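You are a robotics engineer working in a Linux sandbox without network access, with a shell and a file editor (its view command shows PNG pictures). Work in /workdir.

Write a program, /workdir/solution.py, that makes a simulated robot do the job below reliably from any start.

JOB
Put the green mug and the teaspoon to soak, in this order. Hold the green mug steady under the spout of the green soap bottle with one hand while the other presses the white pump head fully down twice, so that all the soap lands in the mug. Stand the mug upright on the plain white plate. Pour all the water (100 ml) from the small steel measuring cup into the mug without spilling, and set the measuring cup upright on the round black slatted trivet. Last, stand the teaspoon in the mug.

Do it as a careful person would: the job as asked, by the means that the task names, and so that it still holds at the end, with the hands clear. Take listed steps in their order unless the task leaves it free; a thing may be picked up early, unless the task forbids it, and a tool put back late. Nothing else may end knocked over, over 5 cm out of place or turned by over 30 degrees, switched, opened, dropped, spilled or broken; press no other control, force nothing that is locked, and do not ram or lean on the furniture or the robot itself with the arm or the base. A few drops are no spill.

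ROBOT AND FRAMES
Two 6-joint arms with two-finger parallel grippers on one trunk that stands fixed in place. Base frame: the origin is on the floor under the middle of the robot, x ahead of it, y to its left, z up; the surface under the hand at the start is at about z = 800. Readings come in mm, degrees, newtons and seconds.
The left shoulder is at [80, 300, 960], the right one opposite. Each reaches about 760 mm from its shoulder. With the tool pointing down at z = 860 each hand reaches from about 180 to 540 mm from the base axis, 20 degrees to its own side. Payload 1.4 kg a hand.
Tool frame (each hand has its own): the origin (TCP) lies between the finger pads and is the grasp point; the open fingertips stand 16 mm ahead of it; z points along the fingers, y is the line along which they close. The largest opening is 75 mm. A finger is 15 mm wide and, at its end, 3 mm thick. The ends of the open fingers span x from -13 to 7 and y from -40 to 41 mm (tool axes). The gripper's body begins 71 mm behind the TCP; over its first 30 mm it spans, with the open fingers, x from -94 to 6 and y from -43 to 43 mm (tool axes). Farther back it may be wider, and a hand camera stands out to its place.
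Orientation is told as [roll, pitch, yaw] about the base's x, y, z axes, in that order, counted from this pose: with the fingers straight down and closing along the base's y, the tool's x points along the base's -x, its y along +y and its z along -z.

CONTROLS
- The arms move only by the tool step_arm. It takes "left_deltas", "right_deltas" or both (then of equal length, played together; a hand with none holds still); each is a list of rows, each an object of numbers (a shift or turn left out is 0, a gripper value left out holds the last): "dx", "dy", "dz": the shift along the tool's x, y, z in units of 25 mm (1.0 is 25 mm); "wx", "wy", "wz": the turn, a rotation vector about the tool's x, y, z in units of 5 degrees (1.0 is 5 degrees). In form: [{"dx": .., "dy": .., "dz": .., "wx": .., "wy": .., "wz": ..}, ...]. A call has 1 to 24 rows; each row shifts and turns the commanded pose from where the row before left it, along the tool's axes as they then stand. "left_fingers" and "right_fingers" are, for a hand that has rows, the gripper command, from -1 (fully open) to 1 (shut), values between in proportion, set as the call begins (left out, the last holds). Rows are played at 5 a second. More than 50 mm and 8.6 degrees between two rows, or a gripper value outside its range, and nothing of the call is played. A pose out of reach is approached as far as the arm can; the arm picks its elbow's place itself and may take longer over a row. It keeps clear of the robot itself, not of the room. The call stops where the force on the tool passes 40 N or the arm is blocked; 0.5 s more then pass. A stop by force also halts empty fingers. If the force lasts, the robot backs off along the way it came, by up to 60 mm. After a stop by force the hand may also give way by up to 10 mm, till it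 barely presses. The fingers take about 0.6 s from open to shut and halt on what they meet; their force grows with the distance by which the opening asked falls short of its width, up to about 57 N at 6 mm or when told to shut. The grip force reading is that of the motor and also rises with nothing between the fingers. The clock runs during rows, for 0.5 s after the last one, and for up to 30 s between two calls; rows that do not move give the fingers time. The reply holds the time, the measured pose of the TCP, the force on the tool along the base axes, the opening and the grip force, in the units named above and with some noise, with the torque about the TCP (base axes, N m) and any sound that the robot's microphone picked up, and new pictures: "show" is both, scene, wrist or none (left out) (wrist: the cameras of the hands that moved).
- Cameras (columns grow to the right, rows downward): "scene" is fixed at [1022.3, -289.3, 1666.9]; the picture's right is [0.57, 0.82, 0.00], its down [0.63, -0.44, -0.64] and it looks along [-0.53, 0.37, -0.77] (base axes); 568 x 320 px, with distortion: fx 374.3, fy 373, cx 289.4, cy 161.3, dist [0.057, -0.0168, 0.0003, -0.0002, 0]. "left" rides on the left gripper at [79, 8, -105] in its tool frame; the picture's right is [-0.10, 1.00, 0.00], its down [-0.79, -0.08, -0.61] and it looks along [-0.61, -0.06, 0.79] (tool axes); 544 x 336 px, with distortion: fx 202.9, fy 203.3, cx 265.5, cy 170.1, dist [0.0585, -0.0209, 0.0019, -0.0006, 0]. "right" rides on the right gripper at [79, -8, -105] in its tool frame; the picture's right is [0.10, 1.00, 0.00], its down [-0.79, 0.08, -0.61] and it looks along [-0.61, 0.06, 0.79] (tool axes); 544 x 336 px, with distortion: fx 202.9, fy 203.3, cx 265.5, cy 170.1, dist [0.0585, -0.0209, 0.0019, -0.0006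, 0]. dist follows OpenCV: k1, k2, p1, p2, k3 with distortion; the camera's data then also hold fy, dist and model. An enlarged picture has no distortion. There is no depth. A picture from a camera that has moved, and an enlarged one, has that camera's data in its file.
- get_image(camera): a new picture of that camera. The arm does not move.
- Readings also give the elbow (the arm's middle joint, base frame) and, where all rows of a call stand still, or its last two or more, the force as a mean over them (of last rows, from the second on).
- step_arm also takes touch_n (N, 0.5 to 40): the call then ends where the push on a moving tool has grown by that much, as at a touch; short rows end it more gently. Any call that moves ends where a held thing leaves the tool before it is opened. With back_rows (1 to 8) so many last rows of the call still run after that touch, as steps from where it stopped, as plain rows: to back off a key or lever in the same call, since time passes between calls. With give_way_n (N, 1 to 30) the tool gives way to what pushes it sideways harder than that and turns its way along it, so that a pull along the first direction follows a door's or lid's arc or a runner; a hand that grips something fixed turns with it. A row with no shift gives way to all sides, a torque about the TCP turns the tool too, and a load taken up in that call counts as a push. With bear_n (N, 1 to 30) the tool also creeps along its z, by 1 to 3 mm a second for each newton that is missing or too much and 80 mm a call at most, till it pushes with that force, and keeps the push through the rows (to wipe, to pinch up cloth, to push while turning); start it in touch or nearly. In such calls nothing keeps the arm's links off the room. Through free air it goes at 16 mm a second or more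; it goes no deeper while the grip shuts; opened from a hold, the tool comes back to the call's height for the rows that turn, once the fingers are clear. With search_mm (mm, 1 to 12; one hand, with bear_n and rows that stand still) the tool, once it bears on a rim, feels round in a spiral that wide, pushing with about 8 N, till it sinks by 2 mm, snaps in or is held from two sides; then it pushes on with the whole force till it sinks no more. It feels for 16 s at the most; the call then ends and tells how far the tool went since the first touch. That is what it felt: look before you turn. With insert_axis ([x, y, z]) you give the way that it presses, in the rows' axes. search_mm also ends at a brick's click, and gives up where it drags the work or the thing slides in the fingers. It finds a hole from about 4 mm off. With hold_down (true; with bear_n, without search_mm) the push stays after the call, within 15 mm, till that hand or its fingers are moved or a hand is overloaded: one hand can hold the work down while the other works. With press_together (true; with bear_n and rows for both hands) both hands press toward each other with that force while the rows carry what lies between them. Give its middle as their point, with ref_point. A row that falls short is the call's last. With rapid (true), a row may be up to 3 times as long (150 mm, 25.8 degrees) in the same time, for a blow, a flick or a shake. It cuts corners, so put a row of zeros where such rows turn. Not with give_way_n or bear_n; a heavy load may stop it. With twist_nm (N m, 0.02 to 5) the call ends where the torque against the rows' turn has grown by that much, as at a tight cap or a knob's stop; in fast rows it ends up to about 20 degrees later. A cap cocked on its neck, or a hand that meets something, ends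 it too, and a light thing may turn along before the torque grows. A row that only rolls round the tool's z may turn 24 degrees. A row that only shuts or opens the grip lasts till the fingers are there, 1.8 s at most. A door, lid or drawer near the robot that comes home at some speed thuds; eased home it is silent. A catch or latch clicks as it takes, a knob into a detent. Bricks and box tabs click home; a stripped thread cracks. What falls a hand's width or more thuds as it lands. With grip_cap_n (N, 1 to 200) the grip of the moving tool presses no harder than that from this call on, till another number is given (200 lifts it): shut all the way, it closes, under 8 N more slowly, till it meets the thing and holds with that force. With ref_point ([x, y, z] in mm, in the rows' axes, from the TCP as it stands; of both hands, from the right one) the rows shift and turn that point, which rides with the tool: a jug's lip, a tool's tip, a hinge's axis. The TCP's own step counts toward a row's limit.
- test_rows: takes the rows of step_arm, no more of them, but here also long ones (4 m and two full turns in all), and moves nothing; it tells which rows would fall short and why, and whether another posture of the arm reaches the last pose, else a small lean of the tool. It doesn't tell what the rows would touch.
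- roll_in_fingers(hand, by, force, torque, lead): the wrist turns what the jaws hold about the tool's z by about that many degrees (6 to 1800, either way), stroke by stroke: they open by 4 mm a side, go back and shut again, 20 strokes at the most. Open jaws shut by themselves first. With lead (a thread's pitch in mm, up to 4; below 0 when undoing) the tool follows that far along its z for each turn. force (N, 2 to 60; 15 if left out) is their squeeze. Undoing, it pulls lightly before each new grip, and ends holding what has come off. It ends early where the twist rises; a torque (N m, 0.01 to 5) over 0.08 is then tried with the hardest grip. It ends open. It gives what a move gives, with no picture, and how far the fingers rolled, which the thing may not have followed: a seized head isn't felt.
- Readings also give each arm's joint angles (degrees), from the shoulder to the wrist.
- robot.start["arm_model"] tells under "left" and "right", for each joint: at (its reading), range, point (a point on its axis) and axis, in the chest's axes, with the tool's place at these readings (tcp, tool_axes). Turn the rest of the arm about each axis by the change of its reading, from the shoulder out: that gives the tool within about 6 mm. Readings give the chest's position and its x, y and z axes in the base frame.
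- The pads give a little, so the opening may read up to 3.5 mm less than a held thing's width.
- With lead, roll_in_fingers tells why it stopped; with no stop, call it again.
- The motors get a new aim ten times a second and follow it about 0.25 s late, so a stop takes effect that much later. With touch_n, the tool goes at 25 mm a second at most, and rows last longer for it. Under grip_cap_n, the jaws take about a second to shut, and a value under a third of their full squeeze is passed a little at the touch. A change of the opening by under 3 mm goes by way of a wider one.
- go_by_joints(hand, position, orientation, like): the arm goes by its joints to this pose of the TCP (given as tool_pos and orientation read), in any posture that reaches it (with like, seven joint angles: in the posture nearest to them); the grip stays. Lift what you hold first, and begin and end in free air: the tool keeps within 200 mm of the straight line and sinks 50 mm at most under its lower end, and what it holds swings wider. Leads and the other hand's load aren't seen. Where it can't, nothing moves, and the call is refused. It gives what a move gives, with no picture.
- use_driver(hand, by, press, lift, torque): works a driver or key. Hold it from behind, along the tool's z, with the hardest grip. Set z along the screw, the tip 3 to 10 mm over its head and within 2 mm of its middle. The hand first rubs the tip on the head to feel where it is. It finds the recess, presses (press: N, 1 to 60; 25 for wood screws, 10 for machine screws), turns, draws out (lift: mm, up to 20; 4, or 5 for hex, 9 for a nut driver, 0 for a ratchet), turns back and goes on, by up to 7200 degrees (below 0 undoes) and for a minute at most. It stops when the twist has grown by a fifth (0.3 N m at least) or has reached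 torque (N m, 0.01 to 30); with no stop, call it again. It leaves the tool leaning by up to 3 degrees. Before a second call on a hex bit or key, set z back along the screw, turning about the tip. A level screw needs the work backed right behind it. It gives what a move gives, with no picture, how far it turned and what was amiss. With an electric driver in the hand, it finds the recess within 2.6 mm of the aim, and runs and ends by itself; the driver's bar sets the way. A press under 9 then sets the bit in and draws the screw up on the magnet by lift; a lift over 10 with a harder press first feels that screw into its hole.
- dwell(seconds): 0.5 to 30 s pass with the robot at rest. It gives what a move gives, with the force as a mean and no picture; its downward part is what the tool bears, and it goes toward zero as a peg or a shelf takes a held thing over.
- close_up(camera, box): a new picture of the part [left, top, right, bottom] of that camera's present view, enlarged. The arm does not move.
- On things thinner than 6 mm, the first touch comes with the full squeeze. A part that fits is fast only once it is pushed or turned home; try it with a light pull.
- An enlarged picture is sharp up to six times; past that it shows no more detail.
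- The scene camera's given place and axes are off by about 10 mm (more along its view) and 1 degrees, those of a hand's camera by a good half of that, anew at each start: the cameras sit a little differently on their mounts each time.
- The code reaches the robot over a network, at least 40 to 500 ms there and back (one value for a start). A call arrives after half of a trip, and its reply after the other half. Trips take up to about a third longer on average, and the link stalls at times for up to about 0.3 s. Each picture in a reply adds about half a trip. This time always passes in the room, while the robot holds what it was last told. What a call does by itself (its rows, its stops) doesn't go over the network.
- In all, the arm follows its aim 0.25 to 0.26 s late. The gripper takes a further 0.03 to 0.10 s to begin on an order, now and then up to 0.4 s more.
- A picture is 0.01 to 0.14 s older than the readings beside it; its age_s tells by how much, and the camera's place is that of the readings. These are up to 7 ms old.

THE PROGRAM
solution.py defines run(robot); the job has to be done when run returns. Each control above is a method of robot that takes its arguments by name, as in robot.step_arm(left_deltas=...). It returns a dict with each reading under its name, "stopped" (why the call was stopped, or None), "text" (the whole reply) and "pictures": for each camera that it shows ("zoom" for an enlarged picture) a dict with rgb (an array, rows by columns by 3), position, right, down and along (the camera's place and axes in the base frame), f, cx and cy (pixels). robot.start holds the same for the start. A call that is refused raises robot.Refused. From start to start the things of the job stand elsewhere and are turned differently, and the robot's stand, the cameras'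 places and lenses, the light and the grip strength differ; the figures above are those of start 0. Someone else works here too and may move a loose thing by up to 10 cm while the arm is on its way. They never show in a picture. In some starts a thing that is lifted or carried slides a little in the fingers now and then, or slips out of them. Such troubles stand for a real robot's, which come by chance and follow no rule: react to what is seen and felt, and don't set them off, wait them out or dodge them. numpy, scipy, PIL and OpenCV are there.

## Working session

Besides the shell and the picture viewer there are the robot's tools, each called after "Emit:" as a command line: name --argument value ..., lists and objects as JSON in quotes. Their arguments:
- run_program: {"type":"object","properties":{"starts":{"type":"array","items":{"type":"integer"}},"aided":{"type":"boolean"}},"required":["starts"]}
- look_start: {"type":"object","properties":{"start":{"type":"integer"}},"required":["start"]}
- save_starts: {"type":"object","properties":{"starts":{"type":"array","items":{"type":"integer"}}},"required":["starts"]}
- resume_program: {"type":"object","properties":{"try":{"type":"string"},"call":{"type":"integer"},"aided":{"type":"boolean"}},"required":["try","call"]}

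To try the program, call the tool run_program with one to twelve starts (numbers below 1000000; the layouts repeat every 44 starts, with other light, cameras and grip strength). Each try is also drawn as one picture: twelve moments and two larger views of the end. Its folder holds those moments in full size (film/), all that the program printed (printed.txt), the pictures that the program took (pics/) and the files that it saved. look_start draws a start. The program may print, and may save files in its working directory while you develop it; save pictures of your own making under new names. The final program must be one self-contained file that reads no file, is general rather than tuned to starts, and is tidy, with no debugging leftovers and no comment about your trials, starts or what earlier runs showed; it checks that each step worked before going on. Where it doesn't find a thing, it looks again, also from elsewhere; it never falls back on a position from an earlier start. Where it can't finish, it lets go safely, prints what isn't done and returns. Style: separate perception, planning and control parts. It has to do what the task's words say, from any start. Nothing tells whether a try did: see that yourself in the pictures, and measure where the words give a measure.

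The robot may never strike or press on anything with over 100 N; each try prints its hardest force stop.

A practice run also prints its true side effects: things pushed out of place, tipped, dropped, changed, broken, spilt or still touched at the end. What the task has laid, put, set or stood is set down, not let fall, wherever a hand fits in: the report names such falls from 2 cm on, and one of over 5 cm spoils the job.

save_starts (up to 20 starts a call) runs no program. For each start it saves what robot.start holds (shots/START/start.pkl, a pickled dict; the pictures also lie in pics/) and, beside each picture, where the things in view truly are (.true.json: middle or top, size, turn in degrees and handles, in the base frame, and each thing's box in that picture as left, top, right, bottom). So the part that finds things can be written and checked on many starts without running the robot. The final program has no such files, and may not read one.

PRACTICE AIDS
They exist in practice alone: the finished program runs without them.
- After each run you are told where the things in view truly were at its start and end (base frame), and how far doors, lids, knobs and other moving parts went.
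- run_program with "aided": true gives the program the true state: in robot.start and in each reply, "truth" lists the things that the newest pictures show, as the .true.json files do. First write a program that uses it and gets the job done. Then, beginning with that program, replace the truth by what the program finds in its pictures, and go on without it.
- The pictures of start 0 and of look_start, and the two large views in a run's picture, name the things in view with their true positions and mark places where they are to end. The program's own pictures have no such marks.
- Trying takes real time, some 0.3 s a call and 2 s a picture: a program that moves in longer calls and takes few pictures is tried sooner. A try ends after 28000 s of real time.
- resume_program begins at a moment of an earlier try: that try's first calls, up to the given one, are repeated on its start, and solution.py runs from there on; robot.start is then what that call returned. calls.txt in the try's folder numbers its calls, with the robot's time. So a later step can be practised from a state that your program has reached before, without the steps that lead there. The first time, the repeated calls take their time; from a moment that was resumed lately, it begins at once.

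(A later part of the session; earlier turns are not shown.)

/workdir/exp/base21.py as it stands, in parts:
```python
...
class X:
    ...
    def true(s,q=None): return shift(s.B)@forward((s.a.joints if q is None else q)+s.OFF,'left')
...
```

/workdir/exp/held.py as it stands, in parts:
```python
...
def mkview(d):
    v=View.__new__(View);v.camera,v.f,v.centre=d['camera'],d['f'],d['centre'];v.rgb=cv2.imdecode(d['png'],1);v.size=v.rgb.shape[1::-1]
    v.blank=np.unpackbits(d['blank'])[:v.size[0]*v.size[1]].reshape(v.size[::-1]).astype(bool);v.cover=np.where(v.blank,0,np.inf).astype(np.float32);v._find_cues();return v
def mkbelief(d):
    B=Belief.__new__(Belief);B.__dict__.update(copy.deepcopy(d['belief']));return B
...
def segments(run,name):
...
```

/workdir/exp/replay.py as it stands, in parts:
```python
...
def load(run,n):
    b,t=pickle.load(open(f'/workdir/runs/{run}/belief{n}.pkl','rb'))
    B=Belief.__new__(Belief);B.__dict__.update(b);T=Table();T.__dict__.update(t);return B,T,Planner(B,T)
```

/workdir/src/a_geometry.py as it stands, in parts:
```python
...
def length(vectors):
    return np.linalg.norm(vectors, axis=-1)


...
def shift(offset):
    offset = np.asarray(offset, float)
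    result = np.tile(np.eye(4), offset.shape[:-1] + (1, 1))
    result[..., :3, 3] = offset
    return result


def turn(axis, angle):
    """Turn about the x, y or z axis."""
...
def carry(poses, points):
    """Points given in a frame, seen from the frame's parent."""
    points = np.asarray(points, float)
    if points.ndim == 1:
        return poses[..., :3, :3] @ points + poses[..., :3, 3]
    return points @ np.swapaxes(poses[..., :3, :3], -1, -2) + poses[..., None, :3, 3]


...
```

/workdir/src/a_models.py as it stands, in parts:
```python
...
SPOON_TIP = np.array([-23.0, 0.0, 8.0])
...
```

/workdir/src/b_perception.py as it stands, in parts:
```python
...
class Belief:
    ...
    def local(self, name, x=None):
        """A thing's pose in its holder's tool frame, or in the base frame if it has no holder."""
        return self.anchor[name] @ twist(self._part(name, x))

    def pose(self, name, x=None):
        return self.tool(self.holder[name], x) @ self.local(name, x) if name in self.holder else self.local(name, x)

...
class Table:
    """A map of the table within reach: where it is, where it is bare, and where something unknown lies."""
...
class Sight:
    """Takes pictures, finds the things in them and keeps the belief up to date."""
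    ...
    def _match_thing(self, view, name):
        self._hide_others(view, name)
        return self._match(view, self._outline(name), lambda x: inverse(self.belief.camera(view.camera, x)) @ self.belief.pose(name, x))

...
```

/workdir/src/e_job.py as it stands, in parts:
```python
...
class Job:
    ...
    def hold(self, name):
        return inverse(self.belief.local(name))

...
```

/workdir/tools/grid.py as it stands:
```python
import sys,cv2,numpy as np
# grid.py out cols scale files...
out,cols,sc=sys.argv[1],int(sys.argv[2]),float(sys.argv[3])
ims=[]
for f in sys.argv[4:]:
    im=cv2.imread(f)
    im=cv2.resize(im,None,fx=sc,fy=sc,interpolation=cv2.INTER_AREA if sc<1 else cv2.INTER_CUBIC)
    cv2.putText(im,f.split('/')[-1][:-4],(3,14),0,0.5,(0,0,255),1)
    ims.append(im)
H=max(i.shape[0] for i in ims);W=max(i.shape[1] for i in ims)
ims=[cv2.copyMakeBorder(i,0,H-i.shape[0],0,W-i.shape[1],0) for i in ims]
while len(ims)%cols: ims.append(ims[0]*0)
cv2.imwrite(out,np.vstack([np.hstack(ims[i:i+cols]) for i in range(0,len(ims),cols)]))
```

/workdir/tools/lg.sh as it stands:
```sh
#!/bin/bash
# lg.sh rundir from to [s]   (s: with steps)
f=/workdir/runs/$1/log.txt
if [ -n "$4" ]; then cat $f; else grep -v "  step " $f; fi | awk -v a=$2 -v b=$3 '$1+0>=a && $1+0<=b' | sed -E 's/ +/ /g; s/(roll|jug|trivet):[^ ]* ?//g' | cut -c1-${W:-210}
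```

```bash
cd /workdir; sed -n '482,715p' src/b_perception.py
```

```text
class Sight:
    """Takes pictures, finds the things in them and keeps the belief up to date."""

    ORDER = ("bottle", "trivet", "plate", "mug", "roll", "jug", "cup", "spoon")
    FIT = {"mug": 0.45, "cup": 0.42, "spoon": 0.38, "bottle": 0.42, "plate": 0.25, "trivet": 0.55, "roll": 0.33, "jug": 0.33}
    FIRST_FIT = {"mug": 0.5, "cup": 0.55, "spoon": 0.6, "bottle": 0.45, "plate": 0.45, "trivet": 0.7, "roll": 0.55, "jug": 0.62}
    SLID_FIT = {"mug": 0.52, "cup": 0.55, "spoon": 0.62}
    WORK_RADIUS, PICKING_REACH, TOO_NEAR = 530.0, 740.0, 115.0
    DETAIL = {"mug": 0.45, "cup": 0.45, "spoon": 0.62, "bottle": 0.42}
    YAWS = np.arange(0.0, 360.0, 4.0)
    GRAZING = np.tan(np.radians(24.0))

    def __init__(self, robot, belief):
        self.robot, self.belief = robot, belief
        self.table, self.rng = Table(), np.random.default_rng(0)
        self.turn_votes, self.decoys = {}, {name: [] for name in SOLIDS}

    def rest(self, seconds):
        self.belief.read(self.robot.dwell(seconds=seconds))

    def hand_view(self, side):
        self.rest(0.5)
        return View(side, [self.robot.get_image(camera=side)["pictures"][side]])

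    def _zoom(self, centre, part):
        """An enlarged part of the scene camera's picture."""
        size = np.array(self.robot.start["pictures"]["scene"]["rgb"].shape[1::-1])
        corner = np.clip(np.asarray(centre) - part / 2.0, 0.0, 1.0 - part)
        box = [int(round(n)) for n in np.r_[corner * size, (corner + part) * size]]
        return self.robot.close_up(camera="scene", box=box)["pictures"]["zoom"]

    def overview(self):
        return View("scene", [self._zoom((u, v), 0.4) for u in (0.2, 0.5, 0.8) for v in (0.2, 0.5, 0.8)])

    def scene_view(self, point, reach):
        """The scene camera's view of what lies within some reach of a point."""
        picture, inside = self.robot.start["pictures"]["scene"], carry(inverse(self.belief.camera("scene")), point)
        size, scale = np.array(picture["rgb"].shape[1::-1]), picture["f"] / inside[2]
        centre = (inside[:2] * scale + (picture["cx"], picture["cy"])) / size
        return View("scene", [self._zoom(centre, float(np.clip(2.0 * reach * scale / size[1], 0.2, 0.5)))])

    def _match(self, view, outline, function):
        pose, jacobian = self.belief.linearise(function)
        spread = jacobian @ self.belief.spread @ jacobian.T + 1e-6 * np.eye(6)
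        return match(view, outline, pose, spread, self.rng), jacobian

    def _hide(self, view, without=()):
        eye = inverse(self.belief.camera(view.camera))
        view.hide([move_beads(eye, part) for part in self.belief.parts(without)])
        return eye

    def _hide_others(self, view, name):
        return self._hide(view, (name, "plate", "trivet"))

    def _outline(self, name):
        held = name in self.belief.holder
        return Outline.of(name, turned=name not in self.turn_votes, on_table=not held and on_table(self.belief.pose(name)), held=held)

    def _match_thing(self, view, name):
        self._hide_others(view, name)
        return self._match(view, self._outline(name), lambda x: inverse(self.belief.camera(view.camera, x)) @ self.belief.pose(name, x))

    def see_fingers(self, view):
        """Learn how a hand's camera sits on its mount from the fingers in its picture."""
        belief, side = self.belief, view.camera
        view.hide([])
        found, jacobian = self._match(view, Outline.of_fingers(belief.opening[side]),
                                      lambda x: inverse(belief.camera(side, x)) @ belief.tool(side, x))
        if found.fit > 0.6:
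            belief.absorb(jacobian, found)
        return found.fit > 0.6

    def see(self, view, name, shifted=None, fits=FIT):
        """Look for a thing where it is believed to be: True, False, or None if the view can't tell.

        With shifted, it may lie off by about that much.
        """
        if shifted is not None:
            spread = self.belief.spread.copy()
            self.belief.shake(name, shifted)
            verdict = self.see(view, name, fits=fits)
            self.belief.spread = self.belief.spread if verdict else spread
            return verdict
        belief = self.belief
        expected = self._hide_others(view, name) @ belief.pose(name)
        detail = view.f / max(expected[2, 3], 1.0) / self.DETAIL.get(name, 0.35)
        if view.judge(self._outline(name), expected[None], 1.5)[1][0] < 0.25 or detail < 0.7:
            return None
        found, jacobian = self._match_thing(view, name)
        self.last = found  # dev-only
        if found.share < (0.3 if name in belief.holder else 0.4):
            return None
        if found.fit < fits[name] or found.surprise > 25.0:
            gone = found.fit < 0.6 * self.FIT[name] or found.surprise > 25.0
            return False if gone and detail > 1.0 and found.share > 0.6 and expected[2, 3] > self.TOO_NEAR else None
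        belief.absorb(jacobian, found)
        if name in self.turn_votes:
            self._vote_on_turn(view, name)
        return True

    def _vote_on_turn(self, view, name):
        """Add up over views where a thing's handle or spout points, till one way stands out."""
        belief = self.belief
        poses = inverse(belief.camera(view.camera)) @ belief.pose(name) @ turn("z", self.YAWS)
        blur = np.clip(1.5 * view.f / poses[0, 2, 3], 1.5, 3.0)
        votes = self.turn_votes[name] = self.turn_votes[name] + evidence(*view.judge(Outline.of(name, body=False), poses, blur))
        best = self.YAWS[votes.argmax()]
        if votes.max() > max(votes[np.abs(wrap(self.YAWS - best)) > 25.0].max(), 0.0) + 0.3:
            del self.turn_votes[name]
            belief.define(name, lambda x: belief.local(name, x) @ turn("z", best), [0, 0, 0, 0, 0, 4.0])
            self.see(view, name)

    def track(self, view, name, steady=False):
        """Like see, but follow a thing that has slid in the fingers or been moved on the table, unless it is steady."""
        belief = self.belief
        if steady:
            return self.see(view, name) or None
        if name in belief.holder:
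            return (self.see(view, name, [1.5, 0.5, 1.5, 1.0, 2.0, 1.0])
                    or self.see(view, name, [7.0, 1.5, 7.0, 3.0, 10.0, 3.0], self.SLID_FIT))
        place, turns = belief.pose(name)[:3, 3], bool(MARKS[name][1])
        verdict = self.see(view, name, [0.6, 0.6, 0.0, 0.0, 0.0, 0.6 * turns])
        if verdict or self._grazing(view, place):
            return verdict or None
        if self.see(view, name, [6.0, 6.0, 1.0, 0.5, 0.5, 6.0 * turns], self.FIRST_FIT | self.SLID_FIT):
            return True
        spots = self.table.spots(place, 135.0)
        return None if verdict is None else self.find(view, name, spots[~self._grazing(view, spots)])

    def _grazing(self, view, places):
        """Whether a view meets the table at too flat an angle at these places."""
        eye = self.belief.camera(view.camera)[:3, 3]
        return eye[2] - TABLE_Z < self.GRAZING * length(places[..., :2] - eye[:2])

    def track_all(self, view, names=ORDER, steady=()):
        return {name: self.track(view, name, name in steady) for name in self.ORDER if name in names and name in self.belief.anchor}

    def choose_hold(self, views, name, poses, doubt):
        """Take the one among these poses in the tool's frame that a held thing shows."""
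        belief, merits = self.belief, []
        for pose in poses:
            belief.hold(name, belief.holder[name], pose, doubt)
            found = [self._match_thing(view, name)[0] for view in views]
            merits.append(sum(evidence(one.fit, one.share) - 0.006 * one.surprise for one in found))
        self.results = merits  # dev-only
        belief.hold(name, belief.holder[name], poses[int(np.argmax(merits))], doubt)
        for view in views:
            self.see(view, name)

    def spoon_stands(self, view):
        """Whether the spoon's handle shows over the rim of the mug."""
        mug = self._hide(view, ("mug", "plate")) @ self.belief.pose("mug")
        outline = Outline(marks([(0, 0, -22), (0, 0, 38)], 14, 2.6).astype(np.float32), None)
        around, skew, lean = (grid.ravel() for grid in np.mgrid[:360:3.0, -30:31:15.0, 14:39:6.0])
        poses = mug @ turn("z", around) @ shift([MUG_RADIUS - 6.0, 0.0, MUG_HEIGHT]) @ turn("z", skew) @ turn("y", lean)
        spread = np.diag(np.square([1.5, 1.5, 0.1, 3.0, 3.0, 0.1]))
        best = poses[peaks(poses[:, :3, 3], evidence(*view.judge(outline, poses, 1.5)), 5.0, 6)]
        found = max((match(view, outline, pose, spread, self.rng) for pose in best), key=lambda one: evidence(one.fit, one.share))
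        self.last, self.best = found, best  # dev-only
        return found.fit > 0.55 and found.share > 0.7

    def _ground(self, points):
        """How high over the table a thing would rest at these places."""
        heights = np.zeros(points.shape[:-1])
        for name in PROFILES.keys() & self.belief.anchor.keys():
            heights = np.maximum(heights, np.interp(length((points - self.belief.pose(name)[:3, 3])[..., :2]), *PROFILES[name], right=0.0))
        return heights

    def _resting(self, name, spots, yaws):
        poses = standing(spots[..., 0], spots[..., 1], yaws).reshape(-1, 4, 4)
        if name in CARRIED:
            near, far = (self._ground(carry(poses, [along, 0.0, 0.0])) for along in (0.0, 110.0 * (name == "spoon")))
            poses = poses @ shift(np.outer(near, UP)) @ turn("y", np.degrees(np.arctan2(near - far, 110.0)))
        return poses

    def _candidates(self, view, name, spots):
        """The best poses among these spots: first by the round body alone, then in every turn."""
        eye = self._hide_others(view, name)
        poses = eye @ self._resting(name, spots, 0.0)
        blur = np.clip(3.0 * view.f / np.median(length(poses[:, :3, 3])), 1.5, 5.0)
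        fit, share = view.judge(Outline.of(name, turned=False), poses, blur)
        merit = np.where(share > 0.3, np.sqrt(share) * (fit + 0.5), -9.0)
        spots = spots[peaks(spots, merit, *((6.0, 250) if name == "spoon" else (15.0, 20)))]
        poses = self._resting(name, spots[:, None], self.YAWS if MARKS[name][1] else np.zeros(1))
        merit = evidence(*view.judge(Outline.of(name), eye @ poses, blur))
        poses = poses[peaks(carry(poses, [60.0, 0, 0]), merit, 15.0, 6)]
        spread = np.diag(np.square([4.0, 4.0, 4.0, 1.0, 1.0, 3.0]))
        return [(pose, match(view, Outline.of(name), eye @ pose, spread, self.rng)) for pose in poses]

    def find(self, view, name, spots):
        """Search these spots for a thing; if it is there, the belief has it from now on."""
        belief = self.belief
        for other in set(belief.anchor) - set(belief.holder) - {name}:
            stacked = {name, other} & set(CARRIED) and {name, other} & set(PROFILES)
            if SOLIDS[other].drums and not stacked:
                room = SOLIDS[other].drums[0][0] + (SOLIDS[name].drums[0][0] if SOLIDS[name].drums else 15.0)
                spots = spots[length(spots - belief.pose(other)[:2, 3]) > room - 12.0]
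        if not len(spots):
            return False
        pose, found = max(self._candidates(view, name, spots), key=lambda pair: evidence(pair[1].fit, pair[1].share))
        self.last = self.first = found  # dev-only
        if found.fit < self.FIRST_FIT[name] or found.share < 0.4:
            return False
        rocking = 1.0 + 8.0 * (name == "spoon" and not on_table(pose))
        belief.place(name, pose @ twist(found.step * [1, 1, 0, 0, 0, 1]),
                     [25.0, 25.0, 0.3 * rocking, 0.3 * rocking, 0.3 * rocking, 8.0 if name == "spoon" else 0.1])
        if name in CORES:
            self.turn_votes[name] = np.zeros(len(self.YAWS))
        self.see(view, name)
        return True

    def likely_spots(self, name):
        """The things of the job stand round the bottle; where a look-alike was found, the thing is not."""
        if name == "roll":
            return self.table.GRID[self.table.IN_REACH]
        known = "bottle" in self.belief.anchor
        spots = self.table.spots(self.belief.pose("bottle")[:3, 3], self.WORK_RADIUS) if known else self.table.spots()
        for decoy in self.decoys[name]:
            spots = spots[length(spots - decoy[:2]) > 45.0]
        return spots[shoulder_distance(spots) < self.PICKING_REACH] if name in CARRIED else spots

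    def find_missing(self, view, names):
        """Search a view for those of the things that are not known yet."""
        for name in self.ORDER:
            if name in names and name not in self.belief.anchor:
                self.find(view, name, self.likely_spots(name))

    def map_table(self, view):
        things = [move_beads(self.belief.pose(name), SOLIDS[name].filled()) for name in CARRIED if name in self.belief.anchor]
        self.table.survey(view, self._hide(view), np.vstack(things + [np.zeros((0, 4))]))
```

```bash
cd /workdir; W=200 tools/lg.sh 053_start226 440 510 s; ls runs/053_start226/stands*; ls runs/053_start226/pics | tail -30 | grep png | tr '\n' ' '
```

```text
 440.0 step l 2 [614.1 284.4 858.1] w 26.2 F [-0.6 0.1 -0.5] 
 440.0 settled left miss 0.9 W 1.1
 441.0 view 89 left cup:0.86/0.7/0 spoon:0.68/0.8/0 
 441.0 view 90 scene bottle:?-0.16/0.4/0,?-0.02/0.4/5 cup:0.85/1.0/0 spoon:0.84/0.6/0 
 441.0 check left {'spoon': True} | spoon err[2 3 0] y0 tilt 0/0
 443.9 step l 6 [613.6 284.8 822.8] w 26.2 F [ 9.9 -0.3 0.4] 
 445.0 step l 2 [616. 282.5 830.9] w 26.2 F [-4.3 0.2 -0.8] 
 446.1 step l 2 [614.9 283.7 825.8] w 26.2 F [ 4.1 -0.5 0.3] 
 446.1 settled left miss 0.7 W 0.6
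 447.2 view 91 left cup:0.80/0.5/0 spoon:?0.31/0.8/0,?0.50/0.8/0 
 447.2 view 92 scene bottle:?0.22/0.5/0,?0.27/0.5/0 cup:0.82/1.0/0 spoon:0.70/0.5/1 
 447.2 check left {'spoon': True} | spoon err[2 3 0] y0 tilt 0/0
 449.6 step l 4 [617.4 282. 830.7] w 26.2 F [-6.3 -0.1 -1.1] 
 450.7 step l 2 [616.5 283. 829.5] w 26.2 F [ 8.9 -0.3 1.6] 
 452.0 step l 2 [614.8 284.4 825.3] w 26.2 F [ 4.4 -0.8 1.8] 
 452.0 settled left miss 1.9 W 0.5
 453.9 step l 6 [612.6 283.7 816.7] w 26.2 F [5. 0.3 4.3] 
 455.8 MOVED teaspoon [1. 1. 4.] -9.0
 455.8 step l 6 [611.6 283.5 814.9] w 1.7 F [5.5 0.1 2.9] 
 457.7 step l 6 [613.1 283.1 817.3] w 1.7 F [ 8. 0. -0.2] 
 460.2 step l 9 [614.1 283.8 864. ] w 1.7 F [ 0.7 0.7 -1.7] 
 461.3 hold [93, 94] None [ 9. 56.] err[-1 2 0] y0 tilt 90/83
 463.0 view 95 left spoon:0.76/0.6/2,0.63/0.3/4,0.70/0.6/0 cup:0.86/0.8/0 
 463.0 view 96 scene bottle:?-0.10/0.5/0,?-0.09/0.5/0 cup:0.85/1.0/0 spoon:0.65/0.3/1 
 463.0 check left {'spoon': True} | spoon err[-1 3 1] y-1 tilt 91/83
 463.0 route left 4 m26 gaps [40.4 32.5] to [-33.6 27.1 96.9 -17.7 -55.9 -16.7]
 468.4 step l 19 [367.5 323.7 875.4] w 1.7 F [ 4.6 -0.2 -0.4] 
 472.2 step l 16 [369.9 90.7 912.2] w 1.7 F [ 4. -0.4 0.4] 
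 475.1 step l 11 [416.3 -15.5 982.5] w 1.7 F [-2.6 2.2 -0.5] 
 476.2 view 97 left spoon:0.50/0.5/0 
 476.2 view 98 scene bottle:0.66/0.4/0 plate:0.84/0.5/0 mug:0.50/1.0/0 spoon:?0.31/0.9/14,?0.41/0.8/6 
 476.2 check left {'mug': True} | mug err[ 3 2 -1] y0 tilt 0/0
 479.0 step l 7 [ 421.1 -57.5 1016.1] w 1.7 F [-4.4 4.2 -1.3] 
 481.4 step l 9 [ 434.1 -104.9 1016.8] w 1.7 F [-8.5 3.2 -0.7] 
 481.4 BROUGHT spoon Station ('mug', 'plate') 567 4.2
 482.5 view 99 left spoon:0.52/0.5/0 
 482.5 view 100 scene plate:0.83/0.6/0 mug:0.93/0.6/0 spoon:?-0.89/0.3/0,?0.47/0.3/10 
 482.5 check left {'spoon': True, 'mug': True} | spoon err[ 3 13 3] y-164 tilt 93/92 | mug err[ 2 2 -1] y0 tilt 0/0
 484.6 step l 4 [ 432.5 -103.8 1008.5] w 1.7 F [ 0.1 -0.5 1.1] 
 484.6 settled left miss 1.3 W 0.4
 485.7 view 101 left spoon:0.54/0.5/0 
 485.7 view 102 scene plate:0.79/0.6/0 mug:0.90/0.5/0 spoon:?-0.14/0.3/0,?0.21/0.5/4 
 485.7 check left {'spoon': True, 'mug': True} | spoon err[ 3 11 2] y-166 tilt 93/91 | mug err[ 2 1 -1] y0 tilt 0/0
 487.7 step l 2 [ 432.8 -103.3 1007.8] w 1.7 F [ 0.9 -0.7 1.3] 
 487.7 settled left miss 0.6 W 0.3
 490.0 MOVED mug [0. 4. 0.] 3.0
 490.0 step l 8 [ 431.1 -104.9 964.1] w 1.7 F [ 0. -0.9 2.8] 
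 491.1 step l 2 [ 431.1 -104.4 961.6] w 1.7 F [ 1.6 -0.9 2.6] 
 491.1 settled left miss 1.6 W -0.1
 493.7 MOVED mug [ 1. 10. 0.] 0.0
 493.7 step l 10 [429.5 -93.2 924. ] w 1.7 F [ 0.4 -2.5 2.3] 
 495.7 step l 6 [431.4 -89.7 921. ] w 25.7 F [-1.4 0.5 2. ] 
 498.0 MOVED teaspoon [-50. 28. -55.] 41.0
 498.0 step l 8 [430.3 -54.1 920.7] w 25.7 F [ 4.9 -3. -3.1] 
 500.3 step l 8 [431.8 -54.4 981.1] w 25.7 F [-0.4 -0.4 -2.6] 
 500.3 route left 1 m26 gaps [52.3 60. ] to [ 39. -33.7 100.5 68.2 -2.9 -2.9]
 503.8 step l 14 [ 479.6 253.6 1085.2] w 25.7 F [1.2 0.6 0.3] 
 507.2 step l 14 [ 229.3 429.3 1131.8] w 25.7 F [ 1.4 -1.9 -3.2] 
 507.2 view 103 scene plate:0.68/0.7/0 mug:F-0.09/1.0/5,0.80/1.0/7 
 507.2 spoon_stands scene True 0.56/1.0
 507.2 view 104 scene bottle:0.55/1.0/0 plate:0.61/0.7/0 mug:0.85/1.0/0 cup:0.87/1.0/0 
 507.2 cpu 78.31024267299999
runs/053_start226/stands103.pkl
498_zoom.png 504_left.png 505_zoom.png 509_left.png 510_zoom.png 529_zoom.png 530_zoom.png 531_zoom.png 532_zoom.png 533_zoom.png 534_zoom.png 535_zoom.png 536_zoom.png 537_zoom.png 538_zoom.png 
```

```bash
cd /workdir; python3 tools/grid.py view/a.png 2 0.9 runs/053_start226/v0{93,95,97,99}.jpg runs/053_start226/v{100,102}.jpg; python3 tools/grid.py view/b.png 2 1.2 runs/053_start226/pics/{529_zoom,510_zoom}.png
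```

```text
(no output)
```

View /workdir/view/a.png

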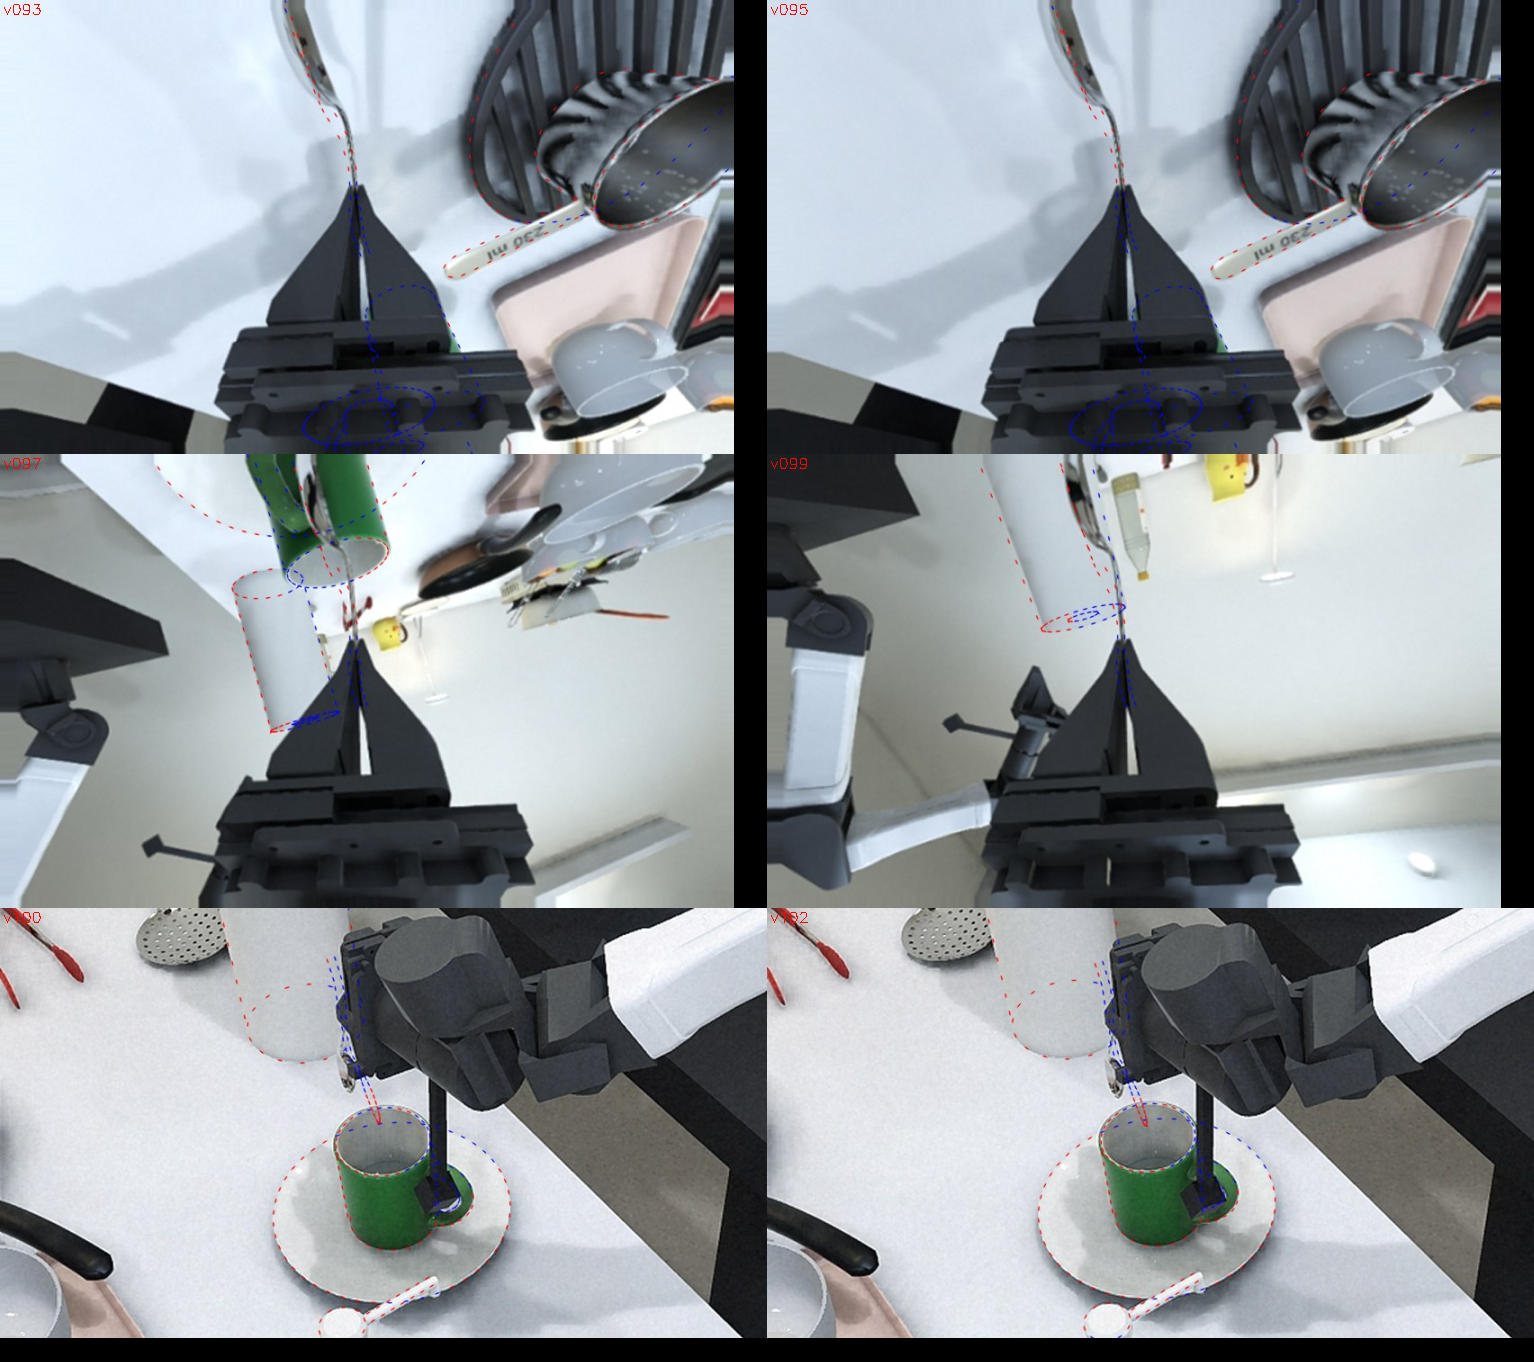

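View /workdir/view/b.png

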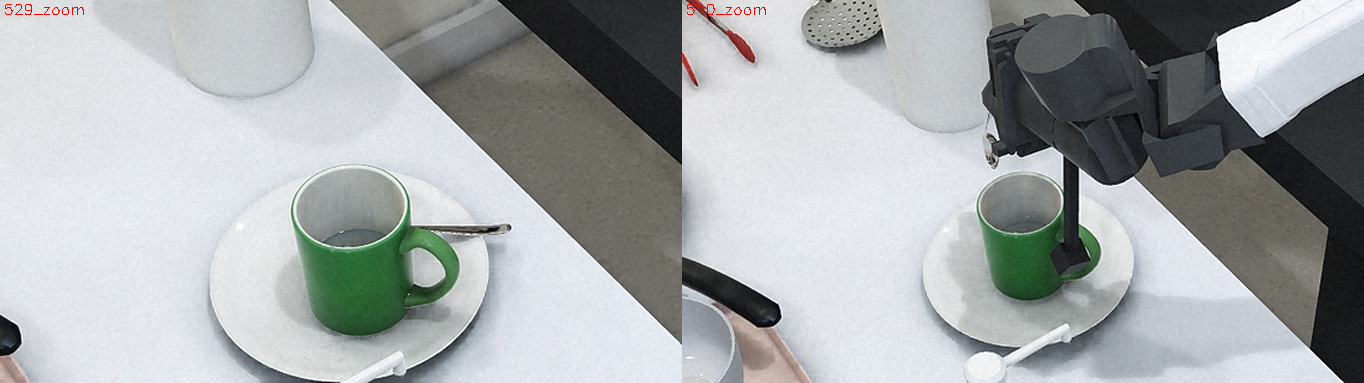

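```bash
cd /workdir; python3 - <<'E'
import glob,re
rows=[]
for f in sorted(glob.glob('runs/0[3-5]*_start*/log.txt')):
    L=[l for l in open(f) if '  step ' not in l or True]
    w=None
    for i,l in enumerate(L):
        m=re.search(r' w ([\d.]+) ',l)
        if m and 'step' in l: w=float(m[1])
        if "check" in l and "'spoon'" in l and "'mug'" in l:
            m=re.search(r'spoon err\[([^\]]*)\]',l)
            if not m: continue
            e=[int(x) for x in m[1].split()]
            vs=[re.search(r'spoon:(\S+)',x) for x in L[i-2:i]]
            rows.append((f.split('/')[1],l.split()[0],w,e,[v[1] if v else '-' for v in vs]))
last={}
for r in rows: last[r[0]]=r
import numpy as np
print(len(last))
E=np.array([np.linalg.norm(r[3]) for r in last.values()]);print(np.percentile(E,[50,75,90,95,100]))
for r in last.values():
    if np.linalg.norm(r[3])>6.5 or r[2]<3.3 : print(*r)
print('scene unconfirmed',sum(r[4][1]=='-' or r[4][1].split(',')[-1][0] in '?F-' for r in last.values()),'hand unconfirmed',sum(r[4][0].split(',')[-1][0] in '?F-' for r in last.values()))
E
grep -h spoon_stands runs/0[3-5]*_start*/log.txt | awk '{print $3,$4,$5}' | sort | uniq -c | sort -k2,2 -k4,4 | awk '{printf "%s:%s:%s ",$2,$3,$4} END{print ""}'
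```

```text
119
[  4.24264069   5.74456265   8.31861914  11.13906655 700.35990748]
030_start50 628.8 1.6 [4, -1, -4] ['0.40/0.6/0', '0.44/0.9/0']
030_start52 605.2 7.3 [3, 5, -18] ['0.70/0.5/4', '0.52/1.0/19']
030_start54 640.9 7.9 [-216, -642, 178] ['?-0.46/0.3/0,0.72/0.9/6', 'F-0.05/1.0/14,0.60/0.9/16']
030_start56 465.0 1.5 [-7, -11, 5] ['0.70/0.6/0', 'F0.20/0.9/8,0.43/1.0/15']
031_start62 539.5 7.4 [-3, 7, -11] ['0.69/0.4/0', '?0.29/0.9/8,?0.60/0.8/2']
031_start65 423.8 1.4 [3, -3, -4] ['0.67/0.4/1', '0.57/0.6/2']
033_start54 520.3 1.5 [-2, -1, -3] ['0.57/0.6/1', '0.58/0.9/0']
034_start29 639.8 7.4 [-3, 1, -8] ['0.78/0.4/0', '?0.30/1.0/1,0.69/1.0/2']
034_start35 766.2 7.2 [6, 5, -4] ['0.46/0.5/0', '0.49/0.9/0']
035_start32 510.4 1.6 [-1, -3, -3] ['0.70/0.6/1', '0.59/0.8/2']
035_start37 605.3 7.2 [9, -2, -1] ['0.60/0.5/0', '0.59/1.0/0']
035_start39 601.2 7.2 [-6, -4, -1] ['-', '0.56/0.9/0']
036_start100 622.9 1.2 [-1, -1, -4] ['-', '0.53/1.0/0']
036_start36 453.8 7.1 [3, 2, -6] ['?0.22/0.5/0,0.77/0.4/0', '0.62/0.9/1']
036_start98 543.8 1.6 [7, -2, -2] ['?0.08/0.6/0,?0.39/0.6/1', '?0.33/0.8/1,?0.34/0.8/0']
037_start100 589.1 1.2 [-1, -1, -2] ['-', '0.56/1.0/0']
038_start100 673.1 1.2 [-1, -1, -2] ['-', '0.57/1.0/0']
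038_start113 465.1 1.6 [3, -1, 1] ['F-0.05/0.7/0,?0.35/0.6/2', 'F0.11/0.8/5,?0.49/1.0/21']
038_start115 787.8 1.6 [-4, 2, 0] ['0.47/0.4/1', 'F0.18/0.8/1,?0.39/0.8/5']
038_start120 763.0 7.0 [6, 3, -5] ['0.79/0.4/0', '0.61/0.8/0']
039_start126 449.4 1.0 [-2, -4, 0] ['0.60/0.4/0', '0.68/0.9/0']
041_start123 881.4 7.3 [3, 6, -4] ['0.73/0.4/0', '?0.27/1.0/0,?0.40/1.0/0']
041_start131 487.5 1.3 [-2, -5, -8] ['?0.21/0.6/1,?0.49/0.5/6', '?0.37/0.9/0,?0.35/0.8/0']
041_start132 466.2 7.2 [-1, -7, -2] ['0.72/0.4/0', '0.72/1.0/1']
041_start138 688.5 7.3 [11, 1, -1] ['0.63/0.3/0', '0.62/0.9/0']
050_start204 782.4 1.8 [8, -2, -1] ['0.45/0.4/0', '?0.30/0.9/2,?0.32/1.0/1']
052_start221 544.9 7.2 [10, -6, -1] ['0.78/0.4/0', '0.60/0.9/0']
053_start226 485.7 1.7 [3, 11, 2] ['0.54/0.5/0', '?-0.14/0.3/0,?0.21/0.5/4']
053_start228 586.2 7.3 [4, -6, 0] ['0.83/0.6/0', '0.57/0.8/0']
053_start232 516.1 1.2 [2, -1, -1] ['-', '0.48/1.0/0']
053_start235 444.8 1.5 [5, -2, -2] ['?0.31/0.6/1,?0.36/0.6/1', '0.40/0.9/0']
scene unconfirmed 13 hand unconfirmed 28
right:True:0.61/1.0 right:True:0.62/1.0 right:True:0.76/0.9 right:True:0.94/1.0 right:True:0.96/1.0 scene:False:0.41/1.0 scene:False:0.45/1.0 scene:False:0.53/1.0 scene:False:0.54/1.0 scene:True:0.56/1.0 scene:True:0.58/1.0 scene:True:0.59/1.0 scene:True:0.60/1.0 scene:True:0.61/1.0 scene:True:0.65/1.0 scene:True:0.66/1.0 scene:True:0.68/1.0 scene:True:0.70/1.0 scene:True:0.71/1.0 scene:True:0.73/1.0 scene:True:0.76/1.0 scene:True:0.77/1.0 scene:True:0.78/1.0 scene:True:0.79/1.0 scene:True:0.80/1.0 scene:True:0.81/1.0 scene:True:0.82/1.0 scene:True:0.83/1.0 scene:True:0.84/1.0 scene:True:0.85/1.0 scene:True:0.86/1.0 scene:True:0.87/1.0 scene:True:0.88/1.0 scene:True:0.89/1.0 scene:True:0.90/1.0 scene:True:0.91/1.0 scene:True:0.92/1.0 scene:True:0.93/1.0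 scene:True:0.94/1.0 scene:True:0.95/1.0 scene:True:0.96/1.0 
```

```bash
cd /workdir; cat exp/held.py; sed -n '272,411p' src/b_perception.py; python3 - <<'E'
import pickle
d=pickle.load(open('/workdir/runs/053_start226/track099.pkl','rb'));print(d['truth']['teaspoon'])
E
```

```text
import sys;sys.path[:0]=['/workdir/exp','/workdir/src']
from b_perception import *
import b_perception as bp
import pickle,glob,copy
cv2.setNumThreads(1)
np.set_printoptions(precision=1,suppress=True,linewidth=200)
NAMES={'mug':'mug','cup':'measuring cup','spoon':'teaspoon','plate':'side plate','trivet':'trivet','bottle':'soap bottle'}
CEN={'mug':(19,0,47.5),'cup':(43.5,0,26),'spoon':(47,0,7),'plate':(0,0,10),'trivet':(0,0,9),'bottle':(0,0,66)}
def mkview(d):
    v=View.__new__(View);v.camera,v.f,v.centre=d['camera'],d['f'],d['centre'];v.rgb=cv2.imdecode(d['png'],1);v.size=v.rgb.shape[1::-1]
    v.blank=np.unpackbits(d['blank'])[:v.size[0]*v.size[1]].reshape(v.size[::-1]).astype(bool);v.cover=np.where(v.blank,0,np.inf).astype(np.float32);v._find_cues();return v
def mkbelief(d):
    B=Belief.__new__(Belief);B.__dict__.update(copy.deepcopy(d['belief']));return B
def err(B,name,tr):
    return carry(B.pose(name),CEN[name])-tr[NAMES[name]]['centre']
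def draw(view,S,names,sc=1.5):
    im=cv2.resize(view.rgb,None,fx=sc,fy=sc,interpolation=cv2.INTER_CUBIC);B=S.belief
    for name in names:
        eye=S._hide_others(view,name);o=S._outline(name);px,nr,dp,fc=view.project(o,(eye@B.pose(name))[None])[:4]
        seen=view.cover[view.cells(px[0])]>dp[0]
        for p,n,f,m,s,d in zip(px[0],nr[0],fc[0],o.marks,seen,dp[0]):
            if not f or d<20 or abs(p).max()>5000: continue
            p=(p+.5)*sc-.5;t=np.array([-n[1],n[0]])*1.0*sc
            if m[7]==0: cv2.line(im,tuple(np.int32((p-t)*16)),tuple(np.int32((p+t)*16)),(255,0,0) if s else (0,0,255),1,cv2.LINE_AA,4)
    return im
def segments(run,name):
    seg=[];last=None
    for f in sorted(glob.glob(f'/workdir/runs/{run}/track*.pkl')):
        d=pickle.load(open(f,'rb'));b=d['belief']
        key=(b['holder'][name],b['anchor'][name].tobytes()) if name in b['holder'] else None
        if key!=last and seg: yield seg;seg=[]
        last=key
        if key: seg.append(d)
    if seg: yield seg
def replay(run,name,verbose=False,save=None):
    out=[]
    for seg in segments(run,name):
        B=mkbelief(seg[0]);S=Sight(None,B);S.table=Table();fits=[]
        see=S.see
        def logged(view,n,shifted=None,*a,**k):
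            S.last=None;r=see(view,n,shifted,*a,**k)
            if n==name and shifted is None: fits.append('-' if S.last is None else '%s%.2f/%.1f/%d'%({True:'',False:'F',None:'?'}[r],S.last.fit,S.last.share,S.last.surprise))
            return r
        S.see=logged
        for i,d in enumerate(seg):
            for sd in SIDES: B.arm_moved(sd,d['belief']['joints'][sd],d['belief']['opening'][sd])
            S.turn_votes=copy.deepcopy(d['votes']);v=mkview(d)
            S.track_all(v,d['names'],d['steady']);fits.append('|')
            if save: cv2.imwrite(f'{save}/{run}_{d["n"]:03d}.png',draw(v,S,[name],2)[...,::-1])
            if i+1<len(seg) and seg[i+1]['camera']=='scene' and d['camera']!='scene': continue
            tr=d['truth'];ref=err(B,'trivet',tr)*0 
            ref=np.r_[err(B,'mug' if name=='cup' else 'plate',tr)[:2],0]
            if length(ref)>12: ref=np.r_[err(B,'trivet',tr)[:2],0]
            e=err(B,name,tr)-ref;t=lean_of(B.pose(name))-tr[NAMES[name]]['tilt']
            sag=untwist(inverse(B.anchor[name]) @ B.local(name))[4]
            out.append((run,d['n'],length(e[:2]),e[2],t,tr[NAMES[name]]['tilt']))
            if verbose: print(run,d['n'],'e',e.round(),'tilt %d/%d sag %d'%(lean_of(B.pose(name)),tr[NAMES[name]]['tilt'],sag),' '.join(fits))
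            fits.clear()
    return out
def job(a): return replay(*a)
if __name__=='__main__':
    name=sys.argv[1];runs=[r.split('/')[-1] for r in sorted(glob.glob('/workdir/runs/'+(sys.argv[2] if len(sys.argv)>2 else '03[89]_*')))]
    if len(runs)==1: replay(runs[0],name,True,'/tmp/held' if len(sys.argv)>3 else None)
    else:
        from multiprocessing import Pool
        res=sum(Pool(2).map(job,[(r,name) for r in runs],1),[])
        a=np.array([r[2:5] for r in res]);print(len(a),'rms xy,z,tilt',np.sqrt((a**2).mean(0)),'n|z|>4:',(abs(a[:,1])>4).sum(),'n xy>6:',(a[:,0]>6).sum(),'n tilt>4',(abs(a[:,2])>4).sum())
        print(' '.join('%s/%d:%d,%d,%d'%(r[0][2]+'_'+r[0][9:],*r[1:5]) for r in res if r[2]>7 or abs(r[3])>5 or abs(r[4])>5 and name!='spoon'))
class Belief:
    """A Kalman filter over the errors of cameras and arms and over the poses of the things.

    Each block of the state has six numbers. A thing's block is a twist from its anchor, which lies
    in the base frame or, while the thing is held, in the tool frame of its holder.
    """

    ARM_DOUBT = {"offset": [0.7, 0.7, 0.7, 3.5, 1.5, 1.5], "base": [15, 8, 10, 0.2, 0.2, 0.2],
                 "mount": [4.5, 4.5, 4.5, 0.5, 0.5, 0.5], "slack": [0.12, 0.15, 0.15, 0.25, 0.25, 0.25]}
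    MATCH_FLOOR = np.diag(np.square([0.6, 0.6, 0.6, 0.6, 0.6, 1.0]))

    def __init__(self, start):
        doubts = {"scene": [10, 10, 16, 1, 1, 1], **{name: np.ones(6) for name in SOLIDS},
                  **{(side, part): doubt for side in SIDES for part, doubt in self.ARM_DOUBT.items()}}
        self.block = {key: slice(6 * i, 6 * i + 6) for i, key in enumerate(doubts)}
        self.state = np.zeros(6 * len(doubts))
        self.spread = np.diag(np.square(np.concatenate(list(doubts.values()))))
        self.anchor, self.holder, self.last_stood = {}, {}, {}
        self.scene = camera_pose(start["pictures"]["scene"])
        self.joints = {side: read_joints(start, side) for side in SIDES}
        self.opening = {side: start[side + "_gripper_width"] for side in SIDES}
        self.mount = {}
        for side in SIDES:
            read = forward(self.joints[side], side)
            self.mount[side] = inverse(read) @ camera_pose(start["pictures"][side])
            self.tell(lambda x: self.tool(side, x)[..., :3, 3] - read[:3, 3], [6.0, 6.0, 6.0])

    def _part(self, key, x):
        return (self.state if x is None else x)[..., self.block[key]]

    def model_joints(self, side, x=None):
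        """The angles at which the links truly stand."""
        return self.joints[side] + self._part((side, "offset"), x) + self._part((side, "slack"), x)

    def base(self, side, x=None):
        return shift(arm_root(side)) @ twist(self._part((side, "base"), x)) @ shift(-arm_root(side))

    def tool(self, side, x=None):
        return self.base(side, x) @ forward(self.model_joints(side, x), side)

    def camera(self, camera, x=None):
        if camera == "scene":
            return self.scene @ twist(self._part("scene", x))
        return self.tool(camera, x) @ self.mount[camera] @ twist(self._part((camera, "mount"), x))

    def local(self, name, x=None):
        """A thing's pose in its holder's tool frame, or in the base frame if it has no holder."""
        return self.anchor[name] @ twist(self._part(name, x))

    def pose(self, name, x=None):
        return self.tool(self.holder[name], x) @ self.local(name, x) if name in self.holder else self.local(name, x)

    def obstacles(self):
        """The poses of the things; one that is lost may still be where it last stood."""
        return self.last_stood | {name: self.pose(name) for name in self.anchor}

    def parts(self, without=()):
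        """The convex parts of the arms and of the things."""
        arms = [move_beads(self.base(side), part) for side in SIDES
                for part in arm_parts(self.model_joints(side), side, self.opening[side])]
        return arms + [move_beads(self.pose(name), part) for name in self.anchor if name not in without
                       for part in SOLIDS[name].parts()]

    def _neighbours(self):
        return self.state + np.vstack([np.zeros_like(self.state), 0.01 * np.eye(len(self.state))])

    def linearise(self, function):
        """A pose that depends on the state, and how it twists as the state changes."""
        poses = function(self._neighbours())
        return poses[0], untwist(inverse(poses[0]) @ poses[1:]).T / 0.01

    def _update(self, jacobian, information, pull):
        cross = self.spread @ jacobian.T
        gain = cross @ np.linalg.inv(np.eye(len(pull)) + information @ jacobian @ cross)
        self.state = self.state + gain @ pull
        spread = self.spread - gain @ information @ cross.T
        self.spread = (spread + spread.T) / 2.0

    def tell(self, function, doubt):
        """Take in that a function of the state is zero, within these standard deviations."""
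        values, information = function(self._neighbours()), np.diag(1.0 / np.square(doubt))
        self._update((values[1:] - values[0]).T / 0.01, information, -information @ values[0])

    def absorb(self, jacobian, found):
        """Take in a match of the pose that has this jacobian."""
        pull = (np.linalg.inv(jacobian @ self.spread @ jacobian.T) + found.information) @ found.step
        damping = np.linalg.inv(np.eye(6) + found.information @ self.MATCH_FLOOR)
        self._update(jacobian, damping @ found.information, damping @ pull)

    def loosen(self, key, doubt):
        self.spread[self.block[key], self.block[key]] += np.diag(np.square(doubt))

    def shake(self, name, doubt):
        """A thing may have shifted: on the table, or (in the tool's axes) between the fingers."""
        change, local = np.eye(6), self.local(name)
        if name in self.holder:
            change = untwist(inverse(local) @ twist(0.01 * change) @ local).T / 0.01
        self.spread[self.block[name], self.block[name]] += change @ np.diag(np.square(doubt)) @ change.T

    def define(self, name, function, doubt, holder=None):
        """Give a thing a new pose, as a function of the state, with some more doubt."""
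        self.anchor[name], jacobian = self.linearise(function)
        change = np.eye(len(self.state))
        change[self.block[name]] = jacobian
        self.spread = change @ self.spread @ change.T
        self.state[self.block[name]] = 0.0
        self.loosen(name, doubt)
        self.holder.pop(name, None)
        self.last_stood.pop(name, None)
        if holder:
            self.holder[name] = holder

    def place(self, name, pose, doubt, holder=None):
        self.define(name, lambda x: np.tile(pose, (len(x), 1, 1)), doubt, holder)

    def hold(self, name, side, pose, doubt):
        """A hand holds a thing; its pose and the doubt are in the tool's frame."""
        self.place(name, pose, np.full(6, 0.3), side)
        self.shake(name, doubt)

    def forget(self, name):
        if name not in self.holder:
            self.last_stood[name] = self.pose(name)
        self.anchor.pop(name, None)
        self.holder.pop(name, None)

    def read(self, reply):
        for side in SIDES:
            self.arm_moved(side, read_joints(reply, side), reply[side + "_gripper_width"])

    def arm_moved(self, side, joints, opening):
        """The play in an arm's joints changes as it moves."""
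        block, moved = self.block[side, "slack"], np.abs(joints - self.joints[side]).max()
        keep = np.exp(-moved / 40.0) * (1.0 - 0.1 * min(moved, 1.0))
        self.state[block] *= keep
        self.spread[block] *= keep
        self.spread[:, block] *= keep
        self.loosen((side, "slack"), np.sqrt(1.0 - keep ** 2) * np.array(self.ARM_DOUBT["slack"]))
        self.joints[side], self.opening[side] = joints, opening

{'name': 'teaspoon', 'centre': [438.0, -125.0, 984.0], 'size': [140.0, 29.0, 14.0], 'yaw': -105.0, 'tilt': 92, 'foot_top_z': [913.0, 1056.0], 'handles': [[439.0, -122.0, 1003.0]]}
```

```bash
cd /workdir/exp; cat > pitchtest.py <<'E'
from held import *
def true_tip(t):
    c=np.array(t['centre']);h=np.array(t['handles'][0]);a=(h-c)/length(h-c);return c-70*a,a
run=sys.argv[1]
seg=list(segments(run,'spoon'))[-1]
P=np.arange(-48,49,6.)
print('pitch     ',' '.join('%4d'%p for p in P))
for d in seg:
    B=mkbelief(d);S=Sight(None,B);S.table=Table();v=mkview(d);side=B.holder['spoon'];loc=B.local('spoon');out=[]
    t=d['truth']['teaspoon'];errs=[]
    for p in P:
        B.hold('spoon',side,shift([0,0,13])@turn('y',p)@shift([0,0,-13])@loc,[3,1.5,3,2,3,3])
        m=S._match_thing(v,'spoon')[0];out.append('%4d'%(100*m.fit) if m.share>0.25 else '   .');errs.append(length(carry(B.pose('spoon'),SPOON_TIP)-true_tip(t)[0]))
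    print(d['n'],d['camera'][0],'%4d'%P[np.argmin(errs)],' '.join(out),' sh %.1f'%m.share)
E
python3 pitchtest.py 053_start226;python3 pitchtest.py 053_start235; python3 pitchtest.py 053_start228
```

```text
pitch       -48  -42  -36  -30  -24  -18  -12   -6    0    6   12   18   24   30   36   42   48
95 l    0   70   69   69   66   70   70   71   74   72   69   69   61   45   14    0   60   64  sh 0.7
96 s    0   68   65   63   66   64   66   64   69   74   80   79   73    .    .    .    .    .  sh 0.0
97 l  -36   57   59   57   65   64   64   58   59   49   50   47   43   39    0  -18   32   22  sh 0.7
98 s  -36   43   54   55   46   40   45   49   42   40  -33  -62  -54  -45  -43  -55  -51  -36  sh 0.6
99 l  -30   70   77   73   78   77   76   76   68   64   56   48   61   57   29   30   61   34  sh 0.7
100 s  -30   50   53   52   43   41    .  -12  -91  -87  -70  -58  -57  -61  -61  -72  -70    .  sh 0.2
101 l  -30   65   69   79   77   80   79   75   74   69   60   60   65   62   24   15   50   55  sh 0.7
102 s  -30   50   52   41   45   25   24   23  -18  -13  -31  -44  -59  -72  -70  -69  -64    .  sh 0.2
pitch       -48  -42  -36  -30  -24  -18  -12   -6    0    6   12   18   24   30   36   42   48
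82 l    0   35   33   41   44   42   39   33   41   45   41   43   48   46   19  -16  -41  -37  sh 0.8
83 s    0  -67  -19  -18  -13   67   85   87   86   86   84   85   83   80   67  -80  -81  -79  sh 0.6
84 l    6   51   51   57   59   68   69   67   48   63   53   53   50   67   64   22    8    8  sh 0.9
85 s    6  -43  -38  -86  -48  -45  -16   53   60   58   56   55   44   39  -14  -14  -26  -16  sh 1.0
86 l    6   22   18   18   43   37   45   42   39   34   38   34   30   17  -22  -33  -41  -59  sh 0.8
87 s    6   11   13   16   12   20   34   44   44   44   34   43   40   20   25    5   15   13  sh 0.7
88 l    6   38   44   24   46   27   37   45   40   31   31   29   28   29  -35  -35  -49  -50  sh 0.7
89 s    6    7   15   30   21   13   -2   14   38   43   41   35   36   18   -5   -8   -3   16  sh 0.7
pitch       -48  -42  -36  -30  -24  -18  -12   -6    0    6   12   18   24   30   36   42   48
99 r    0   62   66   67   69   69   72   62   70   78   75   68   61   51   51   37   12  -17  sh 0.8
100 s    0  -39  -33  -27   41   69   68   72   72   72   70   68   65   60   53  -72  -82  -82  sh 0.5
101 r    6   46   47   49   58   67   68   54   64   73   73   63   54   60   50   27   15   -2  sh 0.9
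102 s    6  -35    2   28   36   37   42   73   73   68   67   64   56  -76  -71  -26  -53  -51  sh 0.4
103 r    6   34   54   48   56   61   56   67   80   79   80   66   60   48   42   47   19  -27  sh 0.8
104 s    6   58   13   -6   -9  -68   56   60   62   63   61   60   59   45  -90  -83  -73  -53  sh 0.4
105 r    0   51   56   54   67   67   72   73   80   82   81   80   64   40   34   -7  -46  -15  sh 0.7
106 s    6   76   74   47  -13  -67   60   60   59   62   58   55   54   40  -34  -85  -79  -74  sh 0.5
```

```bash
cd /workdir/exp; python3 - <<'E'
from held import *
import json
for n in range(0,12):
    t=[x for x in json.load(open(glob.glob(f'/workdir/shots/{n}/pics/*scene*.true.json')[0])) if x['name']=='teaspoon'] if glob.glob(f'/workdir/shots/{n}/pics/*scene*.true.json') else None
    if t: t=t[0];print(t['centre'],t['handles'],t.get('yaw'),(turn('z',-t['yaw']-180)[:3,:3]@np.subtract(t['handles'][0],t['centre'])))
E
ls -d /workdir/runs/*/track001.pkl | wc -l; df -h /workdir | tail -1
```

```text
74
/dev/vda        252G   14G   68G  18% /Traceback (most recent call last):
  File "<stdin>", line 4, in <module>
TypeError: string indices must be integers, not 'str'
```

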